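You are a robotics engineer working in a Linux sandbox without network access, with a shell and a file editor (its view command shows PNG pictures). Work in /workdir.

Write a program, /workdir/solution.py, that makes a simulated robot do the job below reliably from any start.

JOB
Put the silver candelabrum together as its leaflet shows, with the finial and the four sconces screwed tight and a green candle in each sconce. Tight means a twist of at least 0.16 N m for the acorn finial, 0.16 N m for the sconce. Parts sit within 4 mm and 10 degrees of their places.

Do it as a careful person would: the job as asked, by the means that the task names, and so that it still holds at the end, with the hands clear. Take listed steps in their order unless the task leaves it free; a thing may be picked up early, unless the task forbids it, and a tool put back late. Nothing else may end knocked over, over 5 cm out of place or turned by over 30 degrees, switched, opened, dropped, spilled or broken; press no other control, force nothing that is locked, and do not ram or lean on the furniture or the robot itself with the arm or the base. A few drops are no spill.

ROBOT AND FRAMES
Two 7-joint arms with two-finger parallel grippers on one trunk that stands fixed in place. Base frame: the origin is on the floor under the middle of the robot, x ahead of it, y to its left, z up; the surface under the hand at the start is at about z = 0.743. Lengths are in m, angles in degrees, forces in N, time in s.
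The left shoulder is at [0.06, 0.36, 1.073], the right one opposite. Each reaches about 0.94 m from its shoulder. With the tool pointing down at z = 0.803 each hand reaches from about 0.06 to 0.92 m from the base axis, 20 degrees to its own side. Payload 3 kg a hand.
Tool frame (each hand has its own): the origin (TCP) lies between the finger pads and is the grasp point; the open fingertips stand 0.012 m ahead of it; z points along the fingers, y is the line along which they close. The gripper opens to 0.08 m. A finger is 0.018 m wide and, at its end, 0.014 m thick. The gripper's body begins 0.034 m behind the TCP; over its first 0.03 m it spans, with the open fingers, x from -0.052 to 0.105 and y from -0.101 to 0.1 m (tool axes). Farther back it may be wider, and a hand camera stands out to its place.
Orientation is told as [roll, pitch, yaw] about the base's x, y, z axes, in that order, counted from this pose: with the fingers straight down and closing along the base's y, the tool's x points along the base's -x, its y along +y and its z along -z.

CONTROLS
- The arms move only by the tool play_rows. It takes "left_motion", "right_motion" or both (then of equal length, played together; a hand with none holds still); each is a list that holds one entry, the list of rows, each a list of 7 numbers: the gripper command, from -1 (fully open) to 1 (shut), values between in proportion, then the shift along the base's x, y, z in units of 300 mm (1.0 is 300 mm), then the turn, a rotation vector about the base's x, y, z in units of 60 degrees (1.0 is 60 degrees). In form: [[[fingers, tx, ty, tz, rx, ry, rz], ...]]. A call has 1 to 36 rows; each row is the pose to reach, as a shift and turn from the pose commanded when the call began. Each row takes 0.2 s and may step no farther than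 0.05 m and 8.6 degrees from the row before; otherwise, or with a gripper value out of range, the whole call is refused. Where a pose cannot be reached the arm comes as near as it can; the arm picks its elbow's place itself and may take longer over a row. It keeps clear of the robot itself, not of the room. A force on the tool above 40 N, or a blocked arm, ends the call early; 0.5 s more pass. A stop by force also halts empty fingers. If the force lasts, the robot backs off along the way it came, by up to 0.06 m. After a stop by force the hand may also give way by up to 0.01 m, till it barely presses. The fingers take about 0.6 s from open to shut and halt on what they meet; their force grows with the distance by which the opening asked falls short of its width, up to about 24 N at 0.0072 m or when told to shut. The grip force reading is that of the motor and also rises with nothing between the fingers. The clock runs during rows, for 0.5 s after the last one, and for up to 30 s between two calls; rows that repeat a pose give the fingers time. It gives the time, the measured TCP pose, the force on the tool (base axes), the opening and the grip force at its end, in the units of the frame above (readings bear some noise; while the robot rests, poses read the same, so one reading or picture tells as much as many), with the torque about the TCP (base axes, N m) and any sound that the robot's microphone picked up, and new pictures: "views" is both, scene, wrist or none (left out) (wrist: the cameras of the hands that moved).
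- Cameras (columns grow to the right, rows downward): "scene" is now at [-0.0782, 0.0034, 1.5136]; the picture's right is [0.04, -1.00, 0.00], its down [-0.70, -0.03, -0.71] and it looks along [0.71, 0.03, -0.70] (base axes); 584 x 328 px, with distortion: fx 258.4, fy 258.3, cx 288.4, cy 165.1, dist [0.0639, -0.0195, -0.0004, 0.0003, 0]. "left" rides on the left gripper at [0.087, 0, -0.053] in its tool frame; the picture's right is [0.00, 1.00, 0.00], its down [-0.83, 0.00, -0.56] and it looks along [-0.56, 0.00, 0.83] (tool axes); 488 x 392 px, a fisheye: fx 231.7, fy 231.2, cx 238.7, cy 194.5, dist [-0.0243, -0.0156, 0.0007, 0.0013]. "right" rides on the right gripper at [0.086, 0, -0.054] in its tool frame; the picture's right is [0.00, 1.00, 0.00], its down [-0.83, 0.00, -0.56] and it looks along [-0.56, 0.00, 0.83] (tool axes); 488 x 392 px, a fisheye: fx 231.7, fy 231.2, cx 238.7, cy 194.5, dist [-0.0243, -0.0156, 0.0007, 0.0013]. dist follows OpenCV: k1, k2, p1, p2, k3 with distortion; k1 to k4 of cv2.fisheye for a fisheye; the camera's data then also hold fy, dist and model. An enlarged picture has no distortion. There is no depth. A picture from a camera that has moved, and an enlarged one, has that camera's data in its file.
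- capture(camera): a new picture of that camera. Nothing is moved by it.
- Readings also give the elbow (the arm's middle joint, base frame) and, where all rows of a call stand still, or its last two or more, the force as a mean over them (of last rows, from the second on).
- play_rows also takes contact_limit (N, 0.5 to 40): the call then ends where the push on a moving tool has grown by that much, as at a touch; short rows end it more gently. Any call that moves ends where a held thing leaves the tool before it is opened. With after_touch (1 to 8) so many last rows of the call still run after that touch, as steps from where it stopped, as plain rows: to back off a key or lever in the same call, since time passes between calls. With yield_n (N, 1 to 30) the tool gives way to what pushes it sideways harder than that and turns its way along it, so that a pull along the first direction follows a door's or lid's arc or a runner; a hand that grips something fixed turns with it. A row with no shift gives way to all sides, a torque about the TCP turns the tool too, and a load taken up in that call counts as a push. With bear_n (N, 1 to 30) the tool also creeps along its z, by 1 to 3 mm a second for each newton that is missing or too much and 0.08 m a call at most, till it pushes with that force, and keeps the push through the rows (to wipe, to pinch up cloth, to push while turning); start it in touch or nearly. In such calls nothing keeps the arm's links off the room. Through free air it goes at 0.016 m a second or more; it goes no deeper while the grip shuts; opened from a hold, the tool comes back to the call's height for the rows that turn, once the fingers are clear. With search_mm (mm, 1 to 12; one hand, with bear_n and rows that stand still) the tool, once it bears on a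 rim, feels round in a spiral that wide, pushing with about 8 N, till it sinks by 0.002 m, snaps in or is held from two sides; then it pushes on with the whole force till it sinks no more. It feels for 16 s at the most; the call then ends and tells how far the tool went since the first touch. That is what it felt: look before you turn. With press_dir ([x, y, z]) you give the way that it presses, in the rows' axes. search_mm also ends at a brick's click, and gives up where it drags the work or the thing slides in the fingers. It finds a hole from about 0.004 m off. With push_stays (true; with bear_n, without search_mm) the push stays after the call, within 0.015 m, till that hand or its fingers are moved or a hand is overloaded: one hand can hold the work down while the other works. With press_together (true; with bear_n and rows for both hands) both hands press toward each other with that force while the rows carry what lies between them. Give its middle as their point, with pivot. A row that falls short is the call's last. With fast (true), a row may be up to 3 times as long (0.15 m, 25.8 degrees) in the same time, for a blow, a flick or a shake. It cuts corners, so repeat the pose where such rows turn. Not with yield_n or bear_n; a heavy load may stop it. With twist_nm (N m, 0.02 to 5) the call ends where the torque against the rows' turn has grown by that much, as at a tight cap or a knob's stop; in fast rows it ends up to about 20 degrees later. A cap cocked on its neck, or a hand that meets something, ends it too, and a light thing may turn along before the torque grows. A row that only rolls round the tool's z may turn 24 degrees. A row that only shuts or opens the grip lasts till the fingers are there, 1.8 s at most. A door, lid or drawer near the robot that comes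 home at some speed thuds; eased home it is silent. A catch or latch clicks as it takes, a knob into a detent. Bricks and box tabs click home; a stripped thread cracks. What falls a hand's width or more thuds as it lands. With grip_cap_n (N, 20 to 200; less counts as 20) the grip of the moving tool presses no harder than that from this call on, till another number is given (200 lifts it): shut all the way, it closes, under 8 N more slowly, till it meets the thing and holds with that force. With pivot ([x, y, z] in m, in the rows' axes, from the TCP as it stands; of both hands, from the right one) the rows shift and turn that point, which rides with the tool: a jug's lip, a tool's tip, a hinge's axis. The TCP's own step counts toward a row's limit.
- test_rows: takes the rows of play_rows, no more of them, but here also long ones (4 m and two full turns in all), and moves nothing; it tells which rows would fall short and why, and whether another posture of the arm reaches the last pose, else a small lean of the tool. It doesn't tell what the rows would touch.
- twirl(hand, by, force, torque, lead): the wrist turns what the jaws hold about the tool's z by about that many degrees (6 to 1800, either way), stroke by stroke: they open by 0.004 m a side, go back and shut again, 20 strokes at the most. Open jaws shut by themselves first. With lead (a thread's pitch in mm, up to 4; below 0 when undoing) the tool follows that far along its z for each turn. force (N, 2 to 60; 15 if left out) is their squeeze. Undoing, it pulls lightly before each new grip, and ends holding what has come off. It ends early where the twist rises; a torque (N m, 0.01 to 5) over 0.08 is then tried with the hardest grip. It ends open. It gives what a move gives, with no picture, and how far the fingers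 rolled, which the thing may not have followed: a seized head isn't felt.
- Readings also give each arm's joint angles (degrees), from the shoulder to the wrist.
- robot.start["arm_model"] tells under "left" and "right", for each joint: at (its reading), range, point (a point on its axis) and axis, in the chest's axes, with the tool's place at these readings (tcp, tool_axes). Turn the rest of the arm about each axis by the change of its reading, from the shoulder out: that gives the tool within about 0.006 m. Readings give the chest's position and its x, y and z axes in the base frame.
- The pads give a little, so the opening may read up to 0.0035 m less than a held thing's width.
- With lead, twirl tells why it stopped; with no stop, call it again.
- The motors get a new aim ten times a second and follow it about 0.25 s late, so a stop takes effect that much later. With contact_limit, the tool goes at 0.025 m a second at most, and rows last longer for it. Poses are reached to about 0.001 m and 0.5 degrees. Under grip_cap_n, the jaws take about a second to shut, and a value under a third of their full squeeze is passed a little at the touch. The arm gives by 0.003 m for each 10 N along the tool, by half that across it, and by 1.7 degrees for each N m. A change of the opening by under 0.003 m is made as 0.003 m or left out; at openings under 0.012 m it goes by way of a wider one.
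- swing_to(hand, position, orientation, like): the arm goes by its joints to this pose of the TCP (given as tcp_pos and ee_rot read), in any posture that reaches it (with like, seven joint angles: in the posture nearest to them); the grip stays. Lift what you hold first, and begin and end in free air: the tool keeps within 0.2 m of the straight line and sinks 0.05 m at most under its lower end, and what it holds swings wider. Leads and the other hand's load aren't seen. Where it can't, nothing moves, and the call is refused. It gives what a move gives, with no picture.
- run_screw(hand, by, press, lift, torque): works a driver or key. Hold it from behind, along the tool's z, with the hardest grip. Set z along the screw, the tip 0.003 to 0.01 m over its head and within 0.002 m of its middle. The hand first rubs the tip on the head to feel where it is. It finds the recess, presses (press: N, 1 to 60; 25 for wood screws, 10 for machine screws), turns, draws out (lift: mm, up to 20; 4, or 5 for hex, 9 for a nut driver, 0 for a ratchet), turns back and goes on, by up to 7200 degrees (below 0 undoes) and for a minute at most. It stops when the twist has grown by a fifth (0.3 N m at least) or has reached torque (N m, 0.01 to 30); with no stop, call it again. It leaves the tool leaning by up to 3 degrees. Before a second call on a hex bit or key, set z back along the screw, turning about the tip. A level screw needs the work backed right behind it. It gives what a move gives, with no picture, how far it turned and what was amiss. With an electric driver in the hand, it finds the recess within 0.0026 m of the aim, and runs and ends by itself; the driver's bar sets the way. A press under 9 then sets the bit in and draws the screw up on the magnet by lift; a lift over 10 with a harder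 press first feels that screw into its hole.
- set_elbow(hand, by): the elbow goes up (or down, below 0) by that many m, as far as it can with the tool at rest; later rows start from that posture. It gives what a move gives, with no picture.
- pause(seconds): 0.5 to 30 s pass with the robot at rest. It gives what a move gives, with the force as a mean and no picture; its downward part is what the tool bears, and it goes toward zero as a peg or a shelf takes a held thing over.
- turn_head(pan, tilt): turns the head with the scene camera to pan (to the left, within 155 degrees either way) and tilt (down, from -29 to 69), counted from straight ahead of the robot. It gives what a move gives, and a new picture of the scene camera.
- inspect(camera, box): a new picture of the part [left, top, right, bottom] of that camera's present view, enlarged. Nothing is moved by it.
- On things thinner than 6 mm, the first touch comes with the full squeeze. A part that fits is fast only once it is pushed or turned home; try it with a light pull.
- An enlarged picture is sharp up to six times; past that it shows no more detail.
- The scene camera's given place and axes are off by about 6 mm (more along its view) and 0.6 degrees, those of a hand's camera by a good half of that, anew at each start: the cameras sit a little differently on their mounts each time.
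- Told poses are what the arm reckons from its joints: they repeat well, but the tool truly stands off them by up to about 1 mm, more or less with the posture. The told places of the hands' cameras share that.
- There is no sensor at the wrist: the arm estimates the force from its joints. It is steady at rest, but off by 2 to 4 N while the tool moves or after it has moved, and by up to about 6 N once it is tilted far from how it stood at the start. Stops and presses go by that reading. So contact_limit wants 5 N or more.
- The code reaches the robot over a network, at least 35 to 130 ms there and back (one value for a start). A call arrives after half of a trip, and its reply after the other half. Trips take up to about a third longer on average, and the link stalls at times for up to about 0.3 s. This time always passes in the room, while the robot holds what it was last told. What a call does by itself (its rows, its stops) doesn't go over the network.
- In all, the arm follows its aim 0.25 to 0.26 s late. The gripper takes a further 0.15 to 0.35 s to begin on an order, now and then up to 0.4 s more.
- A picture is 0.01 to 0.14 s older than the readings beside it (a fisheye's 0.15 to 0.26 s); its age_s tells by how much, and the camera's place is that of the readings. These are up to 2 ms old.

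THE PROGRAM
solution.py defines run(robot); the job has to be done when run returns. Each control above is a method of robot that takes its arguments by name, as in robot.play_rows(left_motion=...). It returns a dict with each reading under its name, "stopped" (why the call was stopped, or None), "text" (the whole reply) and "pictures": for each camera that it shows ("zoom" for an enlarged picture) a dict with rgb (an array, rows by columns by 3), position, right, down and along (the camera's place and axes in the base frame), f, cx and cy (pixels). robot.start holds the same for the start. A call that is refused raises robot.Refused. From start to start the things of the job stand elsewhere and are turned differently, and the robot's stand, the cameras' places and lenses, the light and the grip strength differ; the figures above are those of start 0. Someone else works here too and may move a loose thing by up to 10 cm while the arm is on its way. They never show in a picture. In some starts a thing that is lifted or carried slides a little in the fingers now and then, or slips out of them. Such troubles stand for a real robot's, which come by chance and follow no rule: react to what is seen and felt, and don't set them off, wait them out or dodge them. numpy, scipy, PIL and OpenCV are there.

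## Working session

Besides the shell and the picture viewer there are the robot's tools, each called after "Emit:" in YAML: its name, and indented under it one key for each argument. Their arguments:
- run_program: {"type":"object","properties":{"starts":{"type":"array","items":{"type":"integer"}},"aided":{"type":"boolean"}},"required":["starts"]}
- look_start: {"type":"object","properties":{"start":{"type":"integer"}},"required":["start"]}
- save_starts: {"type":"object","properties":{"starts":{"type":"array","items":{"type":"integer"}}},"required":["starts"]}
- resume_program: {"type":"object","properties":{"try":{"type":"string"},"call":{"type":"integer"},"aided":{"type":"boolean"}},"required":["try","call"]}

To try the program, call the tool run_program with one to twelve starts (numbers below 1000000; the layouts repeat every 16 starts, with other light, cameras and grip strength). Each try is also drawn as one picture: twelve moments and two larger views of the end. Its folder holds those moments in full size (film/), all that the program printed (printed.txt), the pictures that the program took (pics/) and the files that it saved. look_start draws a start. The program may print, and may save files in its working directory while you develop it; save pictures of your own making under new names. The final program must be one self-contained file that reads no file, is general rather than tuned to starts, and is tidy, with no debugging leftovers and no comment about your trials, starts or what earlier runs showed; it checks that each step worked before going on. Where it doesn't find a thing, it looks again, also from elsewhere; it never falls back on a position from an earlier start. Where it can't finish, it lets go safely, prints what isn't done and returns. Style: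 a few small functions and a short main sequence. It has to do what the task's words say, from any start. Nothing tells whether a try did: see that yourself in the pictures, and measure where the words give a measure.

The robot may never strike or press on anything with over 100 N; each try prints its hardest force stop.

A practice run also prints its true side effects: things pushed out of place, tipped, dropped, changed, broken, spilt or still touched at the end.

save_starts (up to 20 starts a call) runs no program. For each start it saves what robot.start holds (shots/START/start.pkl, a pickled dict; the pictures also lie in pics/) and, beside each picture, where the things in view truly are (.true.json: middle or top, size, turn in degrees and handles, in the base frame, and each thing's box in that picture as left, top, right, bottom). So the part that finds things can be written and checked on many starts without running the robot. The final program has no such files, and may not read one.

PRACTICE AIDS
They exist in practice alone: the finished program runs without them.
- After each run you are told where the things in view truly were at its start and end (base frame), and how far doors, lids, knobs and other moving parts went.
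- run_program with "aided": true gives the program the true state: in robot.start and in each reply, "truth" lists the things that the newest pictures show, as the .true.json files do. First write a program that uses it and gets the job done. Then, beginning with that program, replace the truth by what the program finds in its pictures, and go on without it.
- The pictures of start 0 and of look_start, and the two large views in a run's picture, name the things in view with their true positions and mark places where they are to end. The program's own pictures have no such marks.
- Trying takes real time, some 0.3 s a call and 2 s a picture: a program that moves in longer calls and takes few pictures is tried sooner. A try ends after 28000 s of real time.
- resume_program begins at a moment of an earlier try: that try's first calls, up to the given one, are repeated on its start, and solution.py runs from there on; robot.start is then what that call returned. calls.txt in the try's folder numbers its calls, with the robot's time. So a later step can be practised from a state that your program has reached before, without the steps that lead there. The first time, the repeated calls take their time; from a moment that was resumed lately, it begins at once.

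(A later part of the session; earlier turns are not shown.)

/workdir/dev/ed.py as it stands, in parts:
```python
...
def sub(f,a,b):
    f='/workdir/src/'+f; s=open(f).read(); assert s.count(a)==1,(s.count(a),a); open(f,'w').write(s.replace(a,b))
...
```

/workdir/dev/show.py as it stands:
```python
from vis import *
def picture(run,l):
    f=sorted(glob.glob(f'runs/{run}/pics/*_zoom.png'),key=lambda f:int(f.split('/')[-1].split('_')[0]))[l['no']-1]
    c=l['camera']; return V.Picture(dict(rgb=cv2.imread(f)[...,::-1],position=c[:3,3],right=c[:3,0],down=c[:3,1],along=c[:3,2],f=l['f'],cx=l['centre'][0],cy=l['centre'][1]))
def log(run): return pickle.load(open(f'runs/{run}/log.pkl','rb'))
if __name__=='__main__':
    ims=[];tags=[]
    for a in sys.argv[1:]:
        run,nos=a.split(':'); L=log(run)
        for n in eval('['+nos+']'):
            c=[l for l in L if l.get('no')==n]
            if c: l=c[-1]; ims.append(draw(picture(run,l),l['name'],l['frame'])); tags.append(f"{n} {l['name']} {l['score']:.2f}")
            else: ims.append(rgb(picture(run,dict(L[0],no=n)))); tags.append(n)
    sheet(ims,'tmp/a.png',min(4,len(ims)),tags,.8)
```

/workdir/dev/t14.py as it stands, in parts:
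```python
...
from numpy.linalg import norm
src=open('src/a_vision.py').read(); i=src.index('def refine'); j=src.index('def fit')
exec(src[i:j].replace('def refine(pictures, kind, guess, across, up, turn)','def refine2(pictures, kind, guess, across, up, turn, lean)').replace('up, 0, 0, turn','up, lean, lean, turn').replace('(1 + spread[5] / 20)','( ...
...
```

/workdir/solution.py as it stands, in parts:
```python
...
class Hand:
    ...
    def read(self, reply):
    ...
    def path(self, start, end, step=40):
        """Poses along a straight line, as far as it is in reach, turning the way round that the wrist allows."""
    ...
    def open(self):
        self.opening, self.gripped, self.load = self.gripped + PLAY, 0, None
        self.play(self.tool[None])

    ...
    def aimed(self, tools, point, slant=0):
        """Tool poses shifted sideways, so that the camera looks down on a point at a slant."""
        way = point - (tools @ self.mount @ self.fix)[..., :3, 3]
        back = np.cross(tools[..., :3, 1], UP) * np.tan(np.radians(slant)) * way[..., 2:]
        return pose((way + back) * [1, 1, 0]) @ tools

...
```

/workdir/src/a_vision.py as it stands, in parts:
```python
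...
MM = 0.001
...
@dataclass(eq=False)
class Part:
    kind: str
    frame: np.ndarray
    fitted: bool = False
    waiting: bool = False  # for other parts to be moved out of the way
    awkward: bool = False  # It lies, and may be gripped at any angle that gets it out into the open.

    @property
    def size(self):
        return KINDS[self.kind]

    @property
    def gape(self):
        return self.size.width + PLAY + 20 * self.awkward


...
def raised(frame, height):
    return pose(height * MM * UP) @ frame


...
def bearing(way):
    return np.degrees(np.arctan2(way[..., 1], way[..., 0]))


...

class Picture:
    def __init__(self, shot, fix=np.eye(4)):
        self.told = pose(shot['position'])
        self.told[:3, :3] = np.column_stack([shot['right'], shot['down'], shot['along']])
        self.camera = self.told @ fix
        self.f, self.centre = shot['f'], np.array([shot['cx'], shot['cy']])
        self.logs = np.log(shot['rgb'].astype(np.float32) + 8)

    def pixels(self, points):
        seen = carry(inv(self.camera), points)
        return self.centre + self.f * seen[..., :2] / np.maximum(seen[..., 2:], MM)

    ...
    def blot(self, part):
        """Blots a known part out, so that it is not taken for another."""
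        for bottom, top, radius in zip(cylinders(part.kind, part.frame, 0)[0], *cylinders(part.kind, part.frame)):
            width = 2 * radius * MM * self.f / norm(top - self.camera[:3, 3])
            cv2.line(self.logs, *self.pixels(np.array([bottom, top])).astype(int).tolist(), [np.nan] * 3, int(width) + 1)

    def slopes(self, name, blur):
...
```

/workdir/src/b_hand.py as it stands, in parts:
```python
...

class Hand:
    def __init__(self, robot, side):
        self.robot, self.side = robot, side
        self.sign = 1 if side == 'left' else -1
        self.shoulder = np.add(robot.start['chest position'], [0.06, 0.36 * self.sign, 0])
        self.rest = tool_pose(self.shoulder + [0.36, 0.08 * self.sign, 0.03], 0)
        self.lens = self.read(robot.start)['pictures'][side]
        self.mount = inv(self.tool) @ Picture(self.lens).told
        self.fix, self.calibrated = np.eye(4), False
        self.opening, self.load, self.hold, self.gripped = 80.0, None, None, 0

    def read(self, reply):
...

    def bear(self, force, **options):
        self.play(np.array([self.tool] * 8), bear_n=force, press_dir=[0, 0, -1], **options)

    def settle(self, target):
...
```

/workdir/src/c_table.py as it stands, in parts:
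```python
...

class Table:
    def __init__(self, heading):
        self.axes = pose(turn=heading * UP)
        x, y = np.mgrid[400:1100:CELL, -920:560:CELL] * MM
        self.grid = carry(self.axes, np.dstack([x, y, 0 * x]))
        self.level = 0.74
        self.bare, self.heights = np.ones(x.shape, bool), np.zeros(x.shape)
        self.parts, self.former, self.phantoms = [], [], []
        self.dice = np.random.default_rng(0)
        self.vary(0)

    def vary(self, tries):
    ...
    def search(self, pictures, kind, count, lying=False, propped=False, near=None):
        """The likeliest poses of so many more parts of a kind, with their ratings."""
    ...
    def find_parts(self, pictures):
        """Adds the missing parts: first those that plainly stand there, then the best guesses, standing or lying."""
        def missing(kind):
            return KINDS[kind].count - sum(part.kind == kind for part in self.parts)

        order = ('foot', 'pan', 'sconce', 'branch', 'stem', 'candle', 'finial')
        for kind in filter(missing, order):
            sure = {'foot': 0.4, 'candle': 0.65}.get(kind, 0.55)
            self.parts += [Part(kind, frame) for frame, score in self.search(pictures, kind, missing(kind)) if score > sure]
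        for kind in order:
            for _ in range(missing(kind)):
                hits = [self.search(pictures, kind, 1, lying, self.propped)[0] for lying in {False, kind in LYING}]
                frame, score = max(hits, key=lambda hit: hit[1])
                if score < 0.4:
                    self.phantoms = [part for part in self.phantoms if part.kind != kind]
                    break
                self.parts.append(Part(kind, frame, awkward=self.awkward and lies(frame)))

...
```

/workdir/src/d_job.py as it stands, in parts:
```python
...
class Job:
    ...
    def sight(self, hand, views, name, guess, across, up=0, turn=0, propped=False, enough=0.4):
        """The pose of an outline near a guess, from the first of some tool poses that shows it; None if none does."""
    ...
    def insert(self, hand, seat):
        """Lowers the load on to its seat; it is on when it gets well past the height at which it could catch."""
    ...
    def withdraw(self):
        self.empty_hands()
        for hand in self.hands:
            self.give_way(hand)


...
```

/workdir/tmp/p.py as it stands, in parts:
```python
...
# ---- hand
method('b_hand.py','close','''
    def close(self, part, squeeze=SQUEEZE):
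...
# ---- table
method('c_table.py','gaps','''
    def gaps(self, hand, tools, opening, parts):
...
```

```bash
cd /workdir && cat src/d_job.py
```

```text
# ---------------------------------------------------------------- the job

STROKE = 135  # how far the wrist turns either way
# The hand's places (x and y in m, yaw, tilt) for a survey, and (yaw, tilt, slant of the view, height) for calibrating.
STATIONS = [(0.62, -0.55, -5, 0), (0.64, -0.26, 0, -2), (0.64, -0.02, 5, -3), (0.6, 0.18, 16, -7)]
SIGHTINGS = [(-125, 0, 0, 270), (-110, 0, 40, 170), (-60, 0, 0, 170), (-45, 35, 35, 170),
             (40, 0, 0, 270), (60, 0, 40, 170), (115, 0, 0, 170), (130, 25, 25, 170)]


class Job:
    def __init__(self, robot):
        self.robot = robot
        self.hands = self.left, self.right = Hand(robot, 'left'), Hand(robot, 'right')
        self.table = Table(robot.start['head pan, tilt'][0])
        self.foot = None
        self.tries = self.turned = 0

    def travel(self, hand, target):
        """Takes a hand up, across at a safe height, and down to a pose; tells whether it got there."""
        turn = norm(turn_of(target @ inv(hand.tool)))
        if norm((target - hand.tool)[:2, 3]) < 8 * MM and turn < 8 and hand.above(target) >= 0:
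            return hand.lower(target)
        lowest, margin, step = (50, 28, 25) if hand.load else (170, 18, 40)
        for level in self.table.level + np.arange(lowest, 420, 15) * MM:
            ends = [raised(end, max(level - end[2, 3], 0) / MM) for end in (hand.tool, target)]
            if self.table.clearance(hand, hand.path(*ends, 20)) > margin:
                break
        for end in ends:
            if not np.allclose(end, hand.tool, atol=MM):
                hand.move(end, step)
                require(not hand.stopped, f'the {hand.side} hand was stopped on its way')
            if not hand.load:
                hand.unwind()
        return hand.above(target) < 2 or hand.lower(target)

    def give_way(self, hand):
        """Takes the other hand out of this one's way."""
        other = self.left if hand is self.right else self.right
        if apart(other.tool, other.rest) > 10:
            self.travel(other, other.rest)

    def sight(self, hand, views, name, guess, across, up=0, turn=0, propped=False, enough=0.4):
        """The pose of an outline near a guess, from the first of some tool poses that shows it; None if none does."""
        for view in views:
            while self.table.clearance(hand, view[None]) < 10:
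                view = raised(view, 10)
            self.travel(hand, view)
            frame, score = fit([hand.view(name, guess, across + 8)], name, guess, across, up, turn, propped)
            if score > enough + 0.05 * lies(guess):
                return frame
        return None

    def calibrate(self, pan):
        """Finds how the right camera sits on its mount by looking at a pan from all round; gives the table's level."""
        hand, middle, pictures, points = self.right, middle_of('pan', pan), [], []
        depth, heading = middle[2] - pan[2, 3], bearing(middle - hand.shoulder) + 45
        for yaw, tilt, slant, above in SIGHTINGS:
            tool = tool_pose([0, 0, self.table.level + above * MM], heading + yaw, tilt)
            self.travel(hand, hand.aimed(tool, middle, slant - tilt))
            pictures.append(hand.view('pan', pan, 25))
            pan, score = fit(pictures[-1:], 'pan', pan, 22, 22)
            require(score > 0.4, 'the pan is not seen where it is expected')
            points.append(middle_of('pan', pan))
        fix, middle, misfit = solve_mount(pictures, np.array(points))
        require(misfit < 1.2, 'the views of the pan disagree')
        hand.fix, hand.calibrated = fix, True
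        return middle[2] - depth

    def overview(self):
        """Pictures of the whole table, each time from somewhat different places."""
        hand, shift, pictures = self.right, self.table.dice.uniform(-1, 1) * bool(self.tries), []
        self.give_way(hand)
        for x, y, yaw, tilt in STATIONS:
            place = [x - 0.02 * shift, y - 0.04 * abs(shift), 1.1]
            self.travel(hand, self.table.axes @ tool_pose(place, yaw + 8 * shift, tilt))
            if hand.opening < 80:
                hand.opening = 80
                hand.play(hand.tool[None])
            pictures.append(hand.look(carry(hand.tool, np.array([[-0.03, 0, 0.36]]))[0], 230))
        return pictures

    def survey(self):
        """Finds all the parts that are not yet fitted, and follows the foot if it has been moved."""
        table, pictures = self.table, self.overview()
        table.former, table.parts = table.parts, []
        if not self.right.calibrated:
            hits = [hit for picture in pictures[1:3] for hit in table.search([picture], 'pan', 3)]
            pans = [frame for frame, score in hits if score > 0.4]
            require(pans, 'no pan is seen')
            table.level = self.calibrate(min(pans, key=self.right.stretch))
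            for picture in pictures:
                picture.camera = picture.told @ self.right.fix
        table.chart(pictures)
        if self.foot:
            self.find_work(pictures)
        table.find_parts(pictures)

    def find_work(self, pictures):
        """Finds the foot again, and from the parts on it how it is turned."""
        before, yaws = self.foot.frame, np.arange(-45, 45)
        (frame, score), = self.table.search(pictures, 'foot', 1, near=before)
        frames = pose((frame if score > 0.3 else before)[:3, 3], turn_of(before) + np.outer(yaws, UP))
        scores = -abs(yaws) / 1000
        self.table.parts = [part for part in self.table.former if part.fitted]
        for part in self.table.parts:
            views = [(picture, picture.slopes(part.kind, 2)) for picture in pictures]
            scores += rate(views, part.kind, frames @ inv(before) @ part.frame)
        self.follow(frames[scores.argmax()])

    def follow(self, frame):
        """Notes that the foot, and all that is on it, now stands at a frame."""
        change = frame @ inv(self.foot.frame)
        for part in self.table.parts:
            if part.fitted:
                part.frame = change @ part.frame

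    def approach(self, part, hands, final):
        """Brings the best of some hands over a part, moving others out of its way; gives the hand and its grip."""
        for _ in range(8):
            (cost, tool, blockers), hand = min(((self.table.grip(hand, part, final), hand) for hand in hands),
                                               key=lambda way: way[0][0] + 0.4 * (way[1] is self.left))
            require(cost < (GRAZE if self.tries < 4 else np.inf), f'there is no way to grip the {part.kind}')
            if blockers:
                part.waiting = True
                self.set_aside(self.pick(blockers[0], self.hands, False), shun=hand.wrists(tool[None])[0])
                part.waiting = False
                continue
            before, part.frame = part.frame, self.locate(hand, part, raised(tool, HOVER))
            if apart(before, part.frame) < 5 and norm(turn_of(inv(before) @ part.frame)) < 12:
                return hand, part.frame @ inv(before) @ tool
        raise Mishap(f'the {part.kind} does not stay in its place')

    def locate(self, hand, part, hover):
        """Measures a loose part's pose from close by; the left camera only confirms that the part is still there."""
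        lying, name = lies(part.frame), outline(part.kind, part.frame)
        middle = middle_of(name, part.frame)
        if lying:
            hover = raised(tool_pose(hover[:3, 3], yaw_of(hover)), 40)
        views = [hover, hand.aimed(hover, middle)][::-1 if lying else 1]
        self.give_way(hand)
        hand.opening = part.gape
        seen = self.sight(hand, views, name, part.frame, 12, 0 if hand.calibrated else 10,
                          45 if lying else 15 * (name == 'branch'), self.table.propped)
        if seen is None:
            self.table.phantoms.append(part)
            raise Mishap(f'the {part.kind} is not seen where it is expected')
        return seen if hand.calibrated else pose(middle - middle_of(name, seen)) @ seen

    def pick(self, part, hands, final):
        """Lifts a part with the best of some hands, and gives that hand."""
        hand, tool = self.approach(part, hands, final)
        require(self.travel(hand, raised(tool, 6)), f'the hand met something over the {part.kind}')
        hand.lower(tool, 2)
        hand.close(part)
        hand.load, hand.hold = part, inv(hand.tool) @ part.frame
        hand.hold[1, 3] = -hand.hold[1, 2] * part.size.grip * MM  # The fingers centre what they grip.
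        hand.move(raised(hand.tool, 25), 10)
        return hand

    def find_spot(self, hand, attitude, shun, for_work):
        """Where to set the load down: in the open, away from a point, and if possible handy for the right hand."""
        part, frames = hand.load, self.table.spots(attitude)
        places, tools, room = frames[:, :3, 3], frames @ inv(hand.hold), self.table.room(part, frames)
        reach = norm((places - self.right.shoulder)[:, :2], axis=1)
        merit = np.where(room > 8, np.minimum(room, 150 if for_work else 60), -np.inf) - 0.05 * apart(frames, hand.tool)
        merit -= 1500 * np.maximum(abs(reach - 0.55) - (0.02 if for_work else 0.2), 0)
        merit -= 30 * hand.strain(tools) + 0.3 * abs(hand.roll(tools) - hand.roll(hand.tool))
        if shun is not None:
            merit -= 200 * (norm((places - shun)[:, :2], axis=1) < 0.22)
        elif lies(attitude):
            merit -= 30 * np.minimum(self.right.strain(tool_pose(places, yaw_of(frames) + 180, RIGHTING_TILT)), 9)
        possible = []
        for i in np.argsort(-merit)[:300]:
            if merit[i] > -np.inf and self.table.choose(hand, tools[i:i + 1], part)[0] < GOOD:
                if self.table.grip(self.right, part, True, frames[i])[0] < GOOD - 2:
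                    return frames[i]
                possible.append(frames[i])
        require(possible, f'there is no room to set the {part.kind} down')
        return possible[0]

    def set_down(self, hand, frame):
        part = hand.load
        self.travel(hand, raised(frame, 24) @ inv(hand.hold))
        hand.settle(frame @ inv(hand.hold))
        hand.open()
        part.frame, part.awkward = frame, False
        hand.move(raised(hand.tool, HOVER), 20)

    def set_aside(self, hand, shun=None, for_work=False):
        """Puts the load down in a free place, standing or lying as it is held."""
        attitude = attitude_of(hand.load.kind, hand.tool @ hand.hold)
        self.set_down(hand, self.find_spot(hand, attitude, shun, for_work))

    def stand_up(self, hand):
        """Sets a lying load on the rim of its base, so steeply that it tips upright when it is let go."""
        rim, _, lean = LYING[hand.load.kind]
        hand.hold = hand.hold @ pose([rim * MM, 0, 0], [0, -lean, 0]) @ pose([-rim * MM, 0, 0])
        self.set_down(hand, self.find_spot(hand, pose(), None, False))

    def fetch(self, kind):
        """Takes the handiest loose part of a kind in the right hand, after bringing it near and upright if need be."""
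        def effort(part):
            return 20 * lies(part.frame) + min(self.table.grip(hand, part, False)[0] for hand in self.hands)

        require(self.table.loose(kind), f'no {kind} is found')
        part = min(self.table.loose(kind), key=effort)
        for _ in range(5):
            if part.awkward or self.table.grip(self.right, part, True)[0] > GOOD:
                self.set_aside(self.pick(part, self.hands, False))
            elif lies(part.frame):
                self.stand_up(self.pick(part, [self.right], True))
            else:
                return self.pick(part, [self.right], True)
        raise Mishap(f'the {kind} cannot be brought within reach')

    def place_foot(self):
        """Carries the foot to where the right hand has room to work on it."""
        hand = self.fetch('foot')
        foot = hand.load
        self.set_aside(hand, for_work=True)
        seen = self.sight(hand, [hand.tool, raised(hand.aimed(hand.tool, foot.frame[:3, 3]), 60)], 'foot', foot.frame, 12)
        require(seen is not None, 'the foot does not stand where it was put')
        self.foot, foot.frame, foot.fitted = foot, seen, True

    def find_seat(self, hand, stud):
        """Measures from straight above where the load belongs."""
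        kind = hand.load.size
        mark = self.foot.frame @ pose(np.array([*stud, kind.mark_level]) * MM)
        seats = pose((kind.level - kind.mark_level) * MM * UP, np.outer(turns(hand.load.kind), UP))
        top = max(cylinders(part.kind, part.frame)[0][:, 2].max() for part in self.table.parts if part.fitted)
        tools = mark @ seats @ inv(hand.hold)
        views = hand.aimed(raised(tools, (top - self.table.level) / MM - kind.level + 30), mark[:3, 3])
        costs = hand.strain(tools) + hand.strain(views) + abs(hand.roll(tools) + 45) / 200
        costs += self.table.whim * self.table.dice.random(len(costs))
        require(costs.min() < np.inf, 'the foot is out of reach')
        alike = abs(hand.roll(views) - hand.roll(views[costs.argmin()])) < 40
        views = views[[costs.argmin(), (costs + 10 * alike).argmin()]]
        seen = self.sight(hand, views, kind.mark, mark, 15, turn=45 * (kind.mark == 'rod'))
        if seen is not None and hand.load.kind == 'branch':
            seen = self.sight(hand, [hand.tool], 'square', seen, 2, turn=45)
        require(seen is not None, f'the {kind.mark} is not seen where it is expected')
        if not any(stud):
            self.follow(seen @ inv(mark) @ self.foot.frame)
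        return min(seen @ seats, key=lambda seat: norm(turn_of(inv(seat) @ hand.tool @ hand.hold)))

    def insert(self, hand, seat):
        """Lowers the load on to its seat; it is on when it gets well past the height at which it could catch."""
        part, tool = hand.load, seat @ inv(hand.hold)
        goal, slack = raised(tool, 42 * (part.kind == 'stem')), np.clip(part.size.depth - 2.5, 3, 12)
        hand.lower(raised(tool, part.size.depth + 20))
        hand.settle(goal)
        if hand.above(goal) > slack:
            hand.bear(6, search_mm=4)
            drift = pose((hand.tcp - goal[:3, 3]) * [1, 1, 0])
            seat, tool = drift @ seat, drift @ tool
            self.follow(drift @ self.foot.frame)
        require(hand.above(goal) < slack, f'the {part.kind} does not go on')
        if part.kind == 'stem':
            # The hand leans over for the rest of the way, so that the rod passes its palm.
            hand.settle(tool @ pose(turn=[0, 35, 0]))
        part.frame = seat
        return part

    def seated(self, kind, seat):
        """Looks with the empty hand whether a part of this kind is in a seat; gives its pose or None."""
        hand = self.right
        yaws = bearing(seat[:3, 3] - hand.shoulder) + np.array([0, 70])
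        views = raised(tool_pose(seat[:3, 3], yaws), KINDS[kind].grip + HOVER)
        if kind == 'stem':
            views = hand.aimed(views, seat[:3, 3])
        return self.sight(hand, views, kind, seat, 4, 2, 8 * (kind == 'branch'), enough=0.24 if kind == 'finial' else 0.37)

    def mount(self, kind, stud):
        """Sets a part on its seat, unless the last try has left one there, and screws it tight if it has a thread."""
        hand = self.right
        seat = self.foot.frame @ pose(np.array([*stud, KINDS[kind].level - self.turned / 360]) * MM)
        seen = self.seated(kind, seat) if self.tries else None
        if seen is None:
            self.fetch(kind)
            part, self.turned = self.insert(hand, self.find_seat(hand, stud)), 0
        else:
            part = self.table.add(Part(kind, pose((seen - seat)[:3, 3] * [1, 1, 0]) @ seat))
        if kind in THREAD_TURNS:
            self.tighten(hand, part)
        elif hand.load:
            hand.open()
        hand.move(raised(hand.tool, HOVER), 20)
        part.frame[2, 3] = self.table.level + (part.size.level - self.turned / 360) * MM
        require(self.seated(kind, part.frame) is not None, f'the {kind} is not in its seat')
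        part.fitted, self.turned = True, 0

    def tighten(self, hand, part):
        """Runs a part down its thread in long strokes, then turns on in small steps until it resists firmly.

        The twist is how much the reading falls when the fingers open, which is free of the arm's bias."""
        if not hand.load:
            hand.opening = part.gape
            tool = raised(tool_pose(part.frame[:3, 3], yaw_of(hand.tool)), part.size.grip + 1)
            require(self.travel(hand, tool), f'the hand met something over the {part.kind}')
        hand.load, thread, twists = None, 360 * THREAD_TURNS[part.kind] - 20, [0] * 4
        while np.mean(twists[-2:]) < 1.5 * TIGHT and np.mean(twists[-4:]) < TIGHT:
            require(len(twists) < 80, f'the {part.kind} does not tighten')
            hand.close(part, part.size.width)
            turned = hand.twist(np.clip(thread - self.turned, 6, hand.roll(hand.tool) + STROKE))
            self.turned, strained = min(self.turned + turned, thread), hand.torque
            hand.open()
            twists.append((strained - hand.torque) * (self.turned == thread))
            if hand.roll(hand.tool) < 10 - STROKE:
                hand.twist(hand.roll(hand.tool) - STROKE)

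    def empty_hands(self):
        """Sets down what the hands still hold, straight below if there is room, and opens them."""
        for hand in self.hands:
            hand.read(self.robot.pause(seconds=0.5))
            if hand.load and hand.width > hand.opening + 2:
                hand.gripped, held = hand.width, hand.tool @ hand.hold
                below = pose([[*held[:2, 3], self.table.level]], yaw_of(held) * UP)
                free = self.table.choose(hand, below @ inv(hand.hold), hand.load)[0] < DETOUR
                if free and not lies(held) and self.table.room(hand.load, below) > 2:
                    self.set_down(hand, below[0])
                else:
                    self.set_aside(hand)
            elif hand.gripped:
                hand.open()

    def attempt(self, step, *details):
        """Tries a step until it works, looking the table over before each new try."""
        for self.tries in range(12):
            self.table.vary(self.tries)
            try:
                if self.tries or not self.right.calibrated:
                    self.empty_hands()
                    self.survey()
                step(*details)
                return True
            except (Mishap, self.robot.Refused) as mishap:
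                print('Setback:', mishap)
        return False

    def withdraw(self):
        self.empty_hands()
        for hand in self.hands:
            self.give_way(hand)


def run(robot):
    job = Job(robot)
    steps = [(kind, (0, 0)) for kind in ('stem', 'branch', 'finial')]
    steps += [(kind, stud) for kind in ('pan', 'sconce', 'candle') for stud in STUDS]
    if job.attempt(job.place_foot):
        while steps and job.attempt(job.mount, *steps[0]):
            steps.pop(0)
    job.attempt(job.withdraw)
    print('Not fitted: ' + ', '.join(kind for kind, _ in steps) if steps else 'The candelabrum is complete.')
```

```bash
cd /workdir && cat dev/ed.py && cat dev/hooks.py && cat dev/e12.py
```

```text
import re
def sub(f,a,b):
    f='/workdir/src/'+f; s=open(f).read(); assert s.count(a)==1,(s.count(a),a); open(f,'w').write(s.replace(a,b))
def method(f,name,new):
    """replace a def (method or function) by new text"""
    f='/workdir/src/'+f; s=open(f).read()
    m=re.search(r'^( *)def '+name+r'\(.*\n(?:(?:\1 .*)?\n)*',s,re.M); assert m,name
    body=m.group(0); tail=body[len(body.rstrip('\n')):]
    open(f,'w').write(s[:m.start()]+(new.strip('\n')+tail if new else '')+s[m.end():])


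# ================================================================ development hooks
import pickle, time, sys
np.set_printoptions(suppress=True, linewidth=200)
LOG=[]; ST=dict(n=0,t=0,truth=None,pic=0,quiet=0)
def say(*a): print(f"[{ST['n']} {ST['t']:.0f}s]",*a,file=TRACE,flush=True)
class Spy:
    def __init__(s,robot): s.r=robot; s.start=robot.start; s.Refused=robot.Refused
    def __getattr__(s,name):
        f=getattr(s.r,name)
        def call(**k):
            ST['n']+=1; r=f(**k); ST['t']=r.get('time_s',ST['t'])
            if 'time_s' in r and 'left_tcp_pos' in r: 
                ST['last']=r; h=k.get('hand') or ('left' if 'left_motion' in k else 'right')
                print(ST['n'],name[:5],h[0],np.round(r[h+'_tcp_pos'],3),np.round(r[h+'_ee_rot']).astype(int),np.round(r[h+'_joint angles']).astype(int),r[h+'_ft_force'],r[h+'_grip_width'],file=JOINTS,flush=True)
            if name=='inspect': ST['truth']=r.get('truth'); ST['pic']+=1; r['pictures']['zoom']['no']=ST['pic']
            if name=='twirl': say('  twirl',r.get('fingers rolled'),r['right_moment'],r['right_ft_force'],r['right_tcp_pos'])
            if 'search_mm' in k: say('  SEARCH',[l for l in r['text'].split('\n') if not l.startswith(('left','right','chest','head','time'))])
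            if r.get('stopped') and 'torque asked' not in r['stopped']: say('  STOP',name,r['stopped'][-60:] if 'force' not in r['stopped'] else r['stopped'],r['left_ft_force'],r['right_ft_force'])
            if r.get('heard'): say('  HEARD',r['heard'])
            return r
        return call
def hook(cls,name):
    def deco(g):
        f=getattr(cls,name); setattr(cls,name,lambda *a,**k:g(f,*a,**k))
    return deco
@hook(Picture,'__init__')
def _(f,s,shot,*a): f(s,shot,*a); s.no=shot.get('no')
def true_error(name,frame):
    kind={'collar':'foot','rod':'foot','hub':'branch'}.get(name,name.split()[-1])
    if kind=='stud': return ''
    T=[t for t in ST['truth'] or [] if t['name'].split()[-1]==kind]
    if not T: return ''
    c=carry(frame,UP[None]*MM*{'foot':70.5,'stem':35,'branch':22,'finial':19,'pan':5,'sconce':19,'candle':50}[kind])[0]
    t=min(T,key=lambda t:norm(t['centre']-c))
    return f"err {((c-t['centre'])/MM).round(1)} tilt {t['tilt']}"
_fit=fit
def fit(pictures,name,guess,spread,*a,**k):
    frame,score=_fit(pictures,name,guess,spread,*a,**k)
    if not ST['quiet']:
        p=pictures[0]; LOG.append(dict(no=p.no,name=name,guess=guess,frame=frame,score=score,camera=p.camera,told=p.told,f=p.f,centre=p.centre,spread=spread,axes=a,truth=ST['truth'],by=sys._getframe(1).f_code.co_name))
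        if LOG[-1]['by']!='calibrate': say(f"  #{p.no} {name} {score:.2f} d {((frame-guess)[:3,3]/MM).round(1)} {norm(turn_of(frame@inv(guess))):.1f}",true_error(name,frame))
    return frame,score
_solve=solve_mount
def solve_mount(*a):
    r=_solve(*a); say('  mount',(r[0][:3,3]/MM).round(1),turn_of(r[0]).round(2),r[1].round(4),round(r[2],2)); return r
@hook(Table,'search')
def _(f,*a,**k):
    ST['quiet']=1
    try: return f(*a,**k)
    finally: ST['quiet']=0
@hook(Table,'chart')
def _(f,s,P):
    f(s,P); LOG.append(dict(name='chart',pics=[dict(no=p.no,camera=p.camera,told=p.told,f=p.f,centre=p.centre) for p in P],level=s.level,bare=s.bare,heights=s.heights,axes=s.axes,parts=[(p.kind,p.frame) for p in s.parts]))
@hook(Job,'survey')
def _(f,s):
    f(s); z=[t['foot_top_z'][0] for t in s.robot.start.get('truth',[]) if 'foot' in t['name']]
    say('SURVEY',round(s.table.level,4),z,len(s.table.parts),' '.join(f"{'L'*lies(p.frame)}{p.kind[:2]}{p.frame[:2,3].round(3)}" for p in s.table.parts if not p.fitted))
@hook(Job,'approach')
def _(f,s,part,*a):
    h,t=f(s,part,*a); say(f"PICK {h.side} {part.kind} {t[:3,3].round(3)} y{wrap(yaw_of(t)-bearing(t[:3,3]-h.shoulder)):.0f} t{np.degrees(np.arccos(min(1,-t[2,2]))):.0f}"); return h,t
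@hook(Job,'find_spot')
def _(f,*a): r=f(*a); say('SPOT',r[:3,3].round(3)); return r
@hook(Job,'insert')
def _(f,s,hand,seat):
    try: return f(s,hand,seat)
    finally: say('INSERT',hand.load.kind,(((hand.tool@hand.hold)-seat)[:3,3]/MM).round(1),ST['last']['right_ft_force'],'w',round(hand.width,1))
@hook(Hand,'move')
def _(f,s,target,*a,**k):
    r=f(s,target,*a,**k)
    if not r: say('  SHORT',s.side,target[:3,3].round(3),((s.tool-target)[:3,3]/MM).round(1),turn_of(inv(target)@s.tool).round(1),ST['last'][s.side+'_joint angles'])
    return r
@hook(Mishap,'__init__')
def _(f,s,*a): f(s,*a); say('MISHAP',*a)
_run=run
def run(robot):
    global TRACE,JOINTS
    JOINTS=open('joints.txt','w')
    TRACE=open('trace.txt','w')
    try: _run(Spy(robot))
    finally: pickle.dump(LOG,open('log.pkl','wb'))
def held(s,tag):
    name={'branch':'hub'}.get(s.load.kind,s.load.kind); g=s.tool@s.hold; p=s.view(name,g,14)
    LOG.append(dict(no=p.no,name=name,guess=g,frame=g,score=0,camera=p.camera,told=p.told,f=p.f,centre=p.centre,tool=s.tool,truth=ST['truth'],by=tag))
    say(f"  #{p.no} {tag} {name}",true_error(name,g),'w',round(s.width,1))
@hook(Hand,'twist')
def _(f,s,a,**k): r=f(s,a,**k); ST['turned']=r; return r
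@hook(Hand,'open')
def _(f,s):
    t,w=s.torque,s.width; f(s)
    if ST.pop('turned',0)>0: ST['tw'].append(f"{t-s.torque:.2f}/{w:.1f}")
@hook(Job,'tighten')
def _(f,s,h,part):
    k=part.kind; ST['tw']=[]; p=h.tcp
    try: f(s,h,part)
    finally: say('TIGHT',k,len(ST['tw']),((h.tcp-p)/MM).round(1),' '.join(ST['tw']))
@hook(Hand,'play')
def _(f,s,tools,**k):
    b=s.tool
    try: return f(s,tools,**k)
    finally: LOG.append(dict(name='play',n=ST['n'],side=s.side,before=b,target=tools[-1],got=s.tool,k=k,stop=s.stopped))
@hook(Hand,'unwind')
def _(f,s):
    j=s.joints; f(s)
    if abs(j[2])>100 and s.tcp[2]>s.shoulder[2]: say('SWING',s.side,j,s.joints)
@hook(Job,'seated')
def _(f,s,k,seat):
    n=len(LOG); r=f(s,k,seat); say('SEATED',k,r is not None,*[f"{l['score']:.2f}" for l in LOG[n:] if 'score' in l]); return r
@hook(Job,'overview')
def _(f,s): ST['all']={}; return f(s)
@hook(Hand,'look')
def _(f,*a):
    r=f(*a)
    for t in ST['truth'] or []: ST.setdefault('all',{})[tuple(t['centre'])]=t
    return r
@hook(Job,'survey')
def _(f,s):
    f(s); T=[t for t in ST['all'].values() if t['name'].split()[-1] in KINDS]
    if not T: return
    mid=lambda p:carry(p.frame,UP[None]*MM*max(b[3] for b in p.size.bulk)/2)[0]
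    near=lambda p,t:p.kind==t['name'].split()[-1] and norm(mid(p)-t['centre'])<.014
    for t in T:
        m=[p for p in s.table.parts if near(p,t)]
        if not m or t['tilt']>4: say('ODD',t['name'].split()[-1],t['centre'][:2],'z',round((t['centre'][2]-s.table.level)*1e3),'tilt',t['tilt'],['missed','standing','lying'][len(m) and 1+lies(m[0].frame)],f"#{ST['pic']}")
    for p in s.table.parts:
        if not any(near(p,t) for t in T): say('PHANTOM','L'*lies(p.frame)+p.kind,mid(p)[:2].round(3))
@hook(Hand,'play')
def _(f,s,tools,**k):
    dice=ST.setdefault('dice',np.random.default_rng(int(s.lens['rgb'].sum())))
    if not s.load: ST['left']=None
    elif ST.get('left') is None: ST['left']=.07+dice.exponential(.2) if dice.random()<dict(foot=.12,stem=.25,branch=.25,finial=.5).get(s.load.kind,.4)*(.3 if ST.get('tries') else 1) else 99
    if s.load and not k:
        d=np.cumsum(norm(np.diff(np.vstack([s.tcp,tools[:,:3,3]]),axis=0),axis=1))
        if d[-1]>ST['left']:
            i=max(np.argmax(d>ST['left'])-1,0); tools=np.vstack([tools[:i+4],[tools[:i+4][-1]]*3])[:36]; ST['left']=99
            shifts,turns=(tools[:,:3,3]-s.tcp)/0.3,turn_of(tools@inv(s.tool))/60
            rows=[[max(-1,1-(s.gripped+5 if j>=i else s.opening)/40),*a,*b] for j,(a,b) in enumerate(zip(shifts.tolist(),turns.tolist()))]
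            s.read(s.robot.play_rows(**{s.side+'_motion':[rows]})); say('INJECT',s.load.kind,(tools[i+1]@s.hold)[:3,3].round(3)); tools=s.tool[None]
        ST['left']-=d[-1]
    return f(s,tools,**k)
def _t(s,h,p):
    if h.load: h.open()
Job.tighten=_t
@hook(Job,'fetch')
def _(f,s,k): ST['tries']=s.tries; return f(s,k)
def _run(robot):
    import builtins; global print
    print=lambda *a,**k:'file' in k and builtins.print(*a,**k)
    job=Job(robot); bad=[]
    def do(k,stud=(0,0)):
        ok=job.attempt(job.mount,k,stud)
        if not ok: bad.append(k); say('FAILED',k)
        return ok
    if job.attempt(job.place_foot) and do('stem') and do('branch'):
        do('finial'); S=STUDS
        for k in('pan','sconce','candle'): S=[s for s in S if do(k,s)]
    builtins.print('failed',bad,job.foot is not None)
```

```bash
cd /workdir && cat > tmp/e.py <<'EOF'
import sys; sys.path.insert(0,'dev')
from ed import *
sub('a_vision.py',"""            width = 2 * radius * MM * self.f / norm(top - self.camera[:3, 3])
            cv2.line(self.logs, *self.pixels(np.array([bottom, top])).astype(int).tolist(), [np.nan] * 3, int(width) + 1)
""","""            width = int(2 * radius * MM * self.f / norm(top - self.camera[:3, 3])) + 1
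            cv2.line(self.logs, *self.pixels(np.array([bottom, top])).astype(int).tolist(), [np.nan] * 3, width)
""")
sub('c_table.py',"""            sure = {'foot': 0.4, 'candle': 0.65}.get(kind, 0.55)
            self.parts += [Part(kind, frame) for frame, score in self.search(pictures, kind, missing(kind)) if score > sure]
""","""            hits, sure = self.search(pictures, kind, missing(kind)), {'foot': 0.4, 'candle': 0.65}.get(kind, 0.55)
            self.parts += [Part(kind, frame) for frame, score in hits if score > sure]
""")
sub('d_job.py',"""        seen = self.sight(hand, [hand.tool, raised(hand.aimed(hand.tool, foot.frame[:3, 3]), 60)], 'foot', foot.frame, 12)
""","""        views = [hand.tool, raised(hand.aimed(hand.tool, foot.frame[:3, 3]), 60)]
        seen = self.sight(hand, views, 'foot', foot.frame, 12)
""")
sub('d_job.py',"""        hand = self.right
        yaws = bearing(seat""","""        hand, enough = self.right, 0.24 if kind == 'finial' else 0.37
        yaws = bearing(seat""")
sub('d_job.py',"enough=0.24 if kind == 'finial' else 0.37)","enough=enough)")
sub('d_job.py',"except (Mishap, self.robot.Refused) as mishap:","except (Mishap, self.robot.Refused, ValueError, cv2.error) as mishap:")
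EOF
python3 tmp/e.py && ./build.sh && awk 'length>120' solution.py; cat > dev/lint.py <<'EOF'
import ast,re,collections
s=open('/workdir/solution.py').read(); t=ast.parse(s)
words=collections.Counter(re.findall(r'[A-Za-z_]\w*',re.sub(r'""".*?"""|#[^\n]*','',s,flags=re.S)))
for n in ast.walk(t):
    if isinstance(n,(ast.FunctionDef,ast.ClassDef)):
        if words[n.name]<2: print('unused def',n.name)
        if not ast.get_docstring(n): print('  nodoc',n.name,n.end_lineno-n.lineno+1)
        if isinstance(n,ast.FunctionDef):
            if n.end_lineno-n.lineno>20: print('long',n.name,n.end_lineno-n.lineno+1)
            st={x.id for x in ast.walk(n) if isinstance(x,ast.Name) and isinstance(x.ctx,ast.Store)}|{a.arg for a in n.args.args}
            ld={x.id for x in ast.walk(n) if isinstance(x,ast.Name) and isinstance(x.ctx,ast.Load)}
            for u in st-ld-{'_','self'}: print('unused local',n.name,u)
    if isinstance(n,ast.Name) and words[n.id]<2 and isinstance(n.ctx,ast.Store): print('unused',n.id)
    if isinstance(n,ast.Attribute) and isinstance(n.ctx,ast.Store) and not any(isinstance(m,ast.Attribute) and m.attr==n.attr and isinstance(m.ctx,ast.Load) for m in ast.walk(t)): print('unused attr',n.attr)
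    if isinstance(n,(ast.Import,ast.ImportFrom)):
        for a in n.names:
            if words[a.asname or a.name]<2: print('unused import',a.name)
EOF
python3 dev/lint.py; cat dev/t8.py
```

```text
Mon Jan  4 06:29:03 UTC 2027
  nodoc Part 14
  nodoc require 3
  nodoc raised 2
  nodoc lies 2
  nodoc turn_of 2
  nodoc yaw_of 2
  nodoc bearing 2
  nodoc wrap 2
  nodoc Picture 44
  nodoc outline 2
  nodoc middle_of 2
  nodoc Hand 163
  nodoc Table 169
  nodoc Job 335
unused def run
  nodoc run 9
  nodoc size 2
  nodoc gape 2
  nodoc __init__ 6
  nodoc pixels 3
  nodoc misfit 4
  nodoc __init__ 9
  nodoc read 9
  nodoc bear 2
  nodoc open 3
  nodoc __init__ 9
  nodoc loose 2
  nodoc clearance 2
  nodoc __init__ 6
  nodoc set_down 7
  nodoc withdraw 4
  nodoc missing 2
  nodoc effort 2
from show import *
for a in sys.argv[1:]:
    run,i=a.split(':'); L=log(run); c=[l for l in L if l['name']=='chart'][int(i)]
    P=[picture(run,p) for p in c['pics']]; T=V.Table(V.yaw_of(c['axes'])); T.level=c['level']; t=time.time(); T.chart(P); T.find_parts(P)
    print(a,len(T.parts),round(time.time()-t,1),' '.join(f"{'L'*V.lies(p.frame)}{p.kind[:2]}{p.frame[:2,3].round(3)}{(p.frame[2,3]-T.level)*1e3:.0f}" for p in T.parts))
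```

```bash
cd /workdir && (time python3 dev/t8.py 034_start108:26) 2>&1 | tail -30; (time python3 dev/t8.py 034_start3:0) 2>&1 | tail -30
```

```text
034_start108:26 7 117.4 ca[ 0.686 -0.238]24 Lsc[ 0.75  -0.448]14 Lsc[ 0.601 -0.45 ]14 Lca[0.619 0.055]10 Lca[ 1.02  -0.596]10 Lca[ 0.981 -0.751]10 Lfi[ 0.592 -0.489]13

real	1m57.763s
user	1m56.659s
sys	0m4.668s
034_start3:0 16 22.6 fo[0.764 0.022]0 pa[ 0.633 -0.084]0 pa[ 0.705 -0.099]0 pa[ 0.784 -0.096]0 pa[ 0.877 -0.082]0 sc[ 0.557 -0.115]0 sc[ 0.772 -0.178]0 sc[ 0.659 -0.158]0 sc[ 0.874 -0.182]0 br[0.845 0.205]0 st[0.661 0.17 ]0 ca[ 0.816 -0.262]5 ca[ 0.757 -0.254]5 ca[ 0.698 -0.247]5 ca[ 0.638 -0.239]5 fi[0.678 0.274]0

real	0m22.946s
user	0m23.002s
sys	0m0.140s
```

```bash
cd /workdir && cat > tmp/e.py <<'EOF'
import sys; sys.path.insert(0,'dev')
from ed import *
sub('a_vision.py',"class Part:\n",'class Part:\n    """A part of the candelabrum; its frame lies in the middle of its base, with z along its axis."""\n')
sub('a_vision.py',"class Picture:\n",'class Picture:\n    """An undistorted picture; fix corrects the pose that is told for its camera."""\n\n')
sub('b_hand.py',"class Hand:\n",'class Hand:\n    """An arm with its gripper and camera; hold is the pose of its load in the tool frame."""\n\n')
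sub('c_table.py',"class Table:\n",'class Table:\n    """What is known of the table: where it is bare, where the parts are, and how a hand can get at them."""\n\n')
sub('d_job.py',"class Job:\n",'class Job:\n    """The steps of the job. Each checks its result and raises a Mishap if that is amiss."""\n\n')
sub('b_hand.py',"    def bear(self, force, **options):\n",'    def bear(self, force, **options):\n        """Presses down on the spot."""\n')
sub('d_job.py',"    def withdraw(self):\n",'    def withdraw(self):\n        """Lets go and takes both hands clear."""\n')
EOF
python3 tmp/e.py && ./build.sh && python3 dev/fake.py '[12]' 2>&1 | tail -3; ./build.sh dev/hooks.py dev/e12.py
```

```text
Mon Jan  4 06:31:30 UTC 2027
== 12
R:fo R:st L:br R:br L:fi R:fi R:pa R:pa R:pa R:pa R:pa R:pa R:sc R:sc R:sc R:sc R:ca R:ca R:ca R:ca The candelabrum is complete.
4
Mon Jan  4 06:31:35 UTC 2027
```

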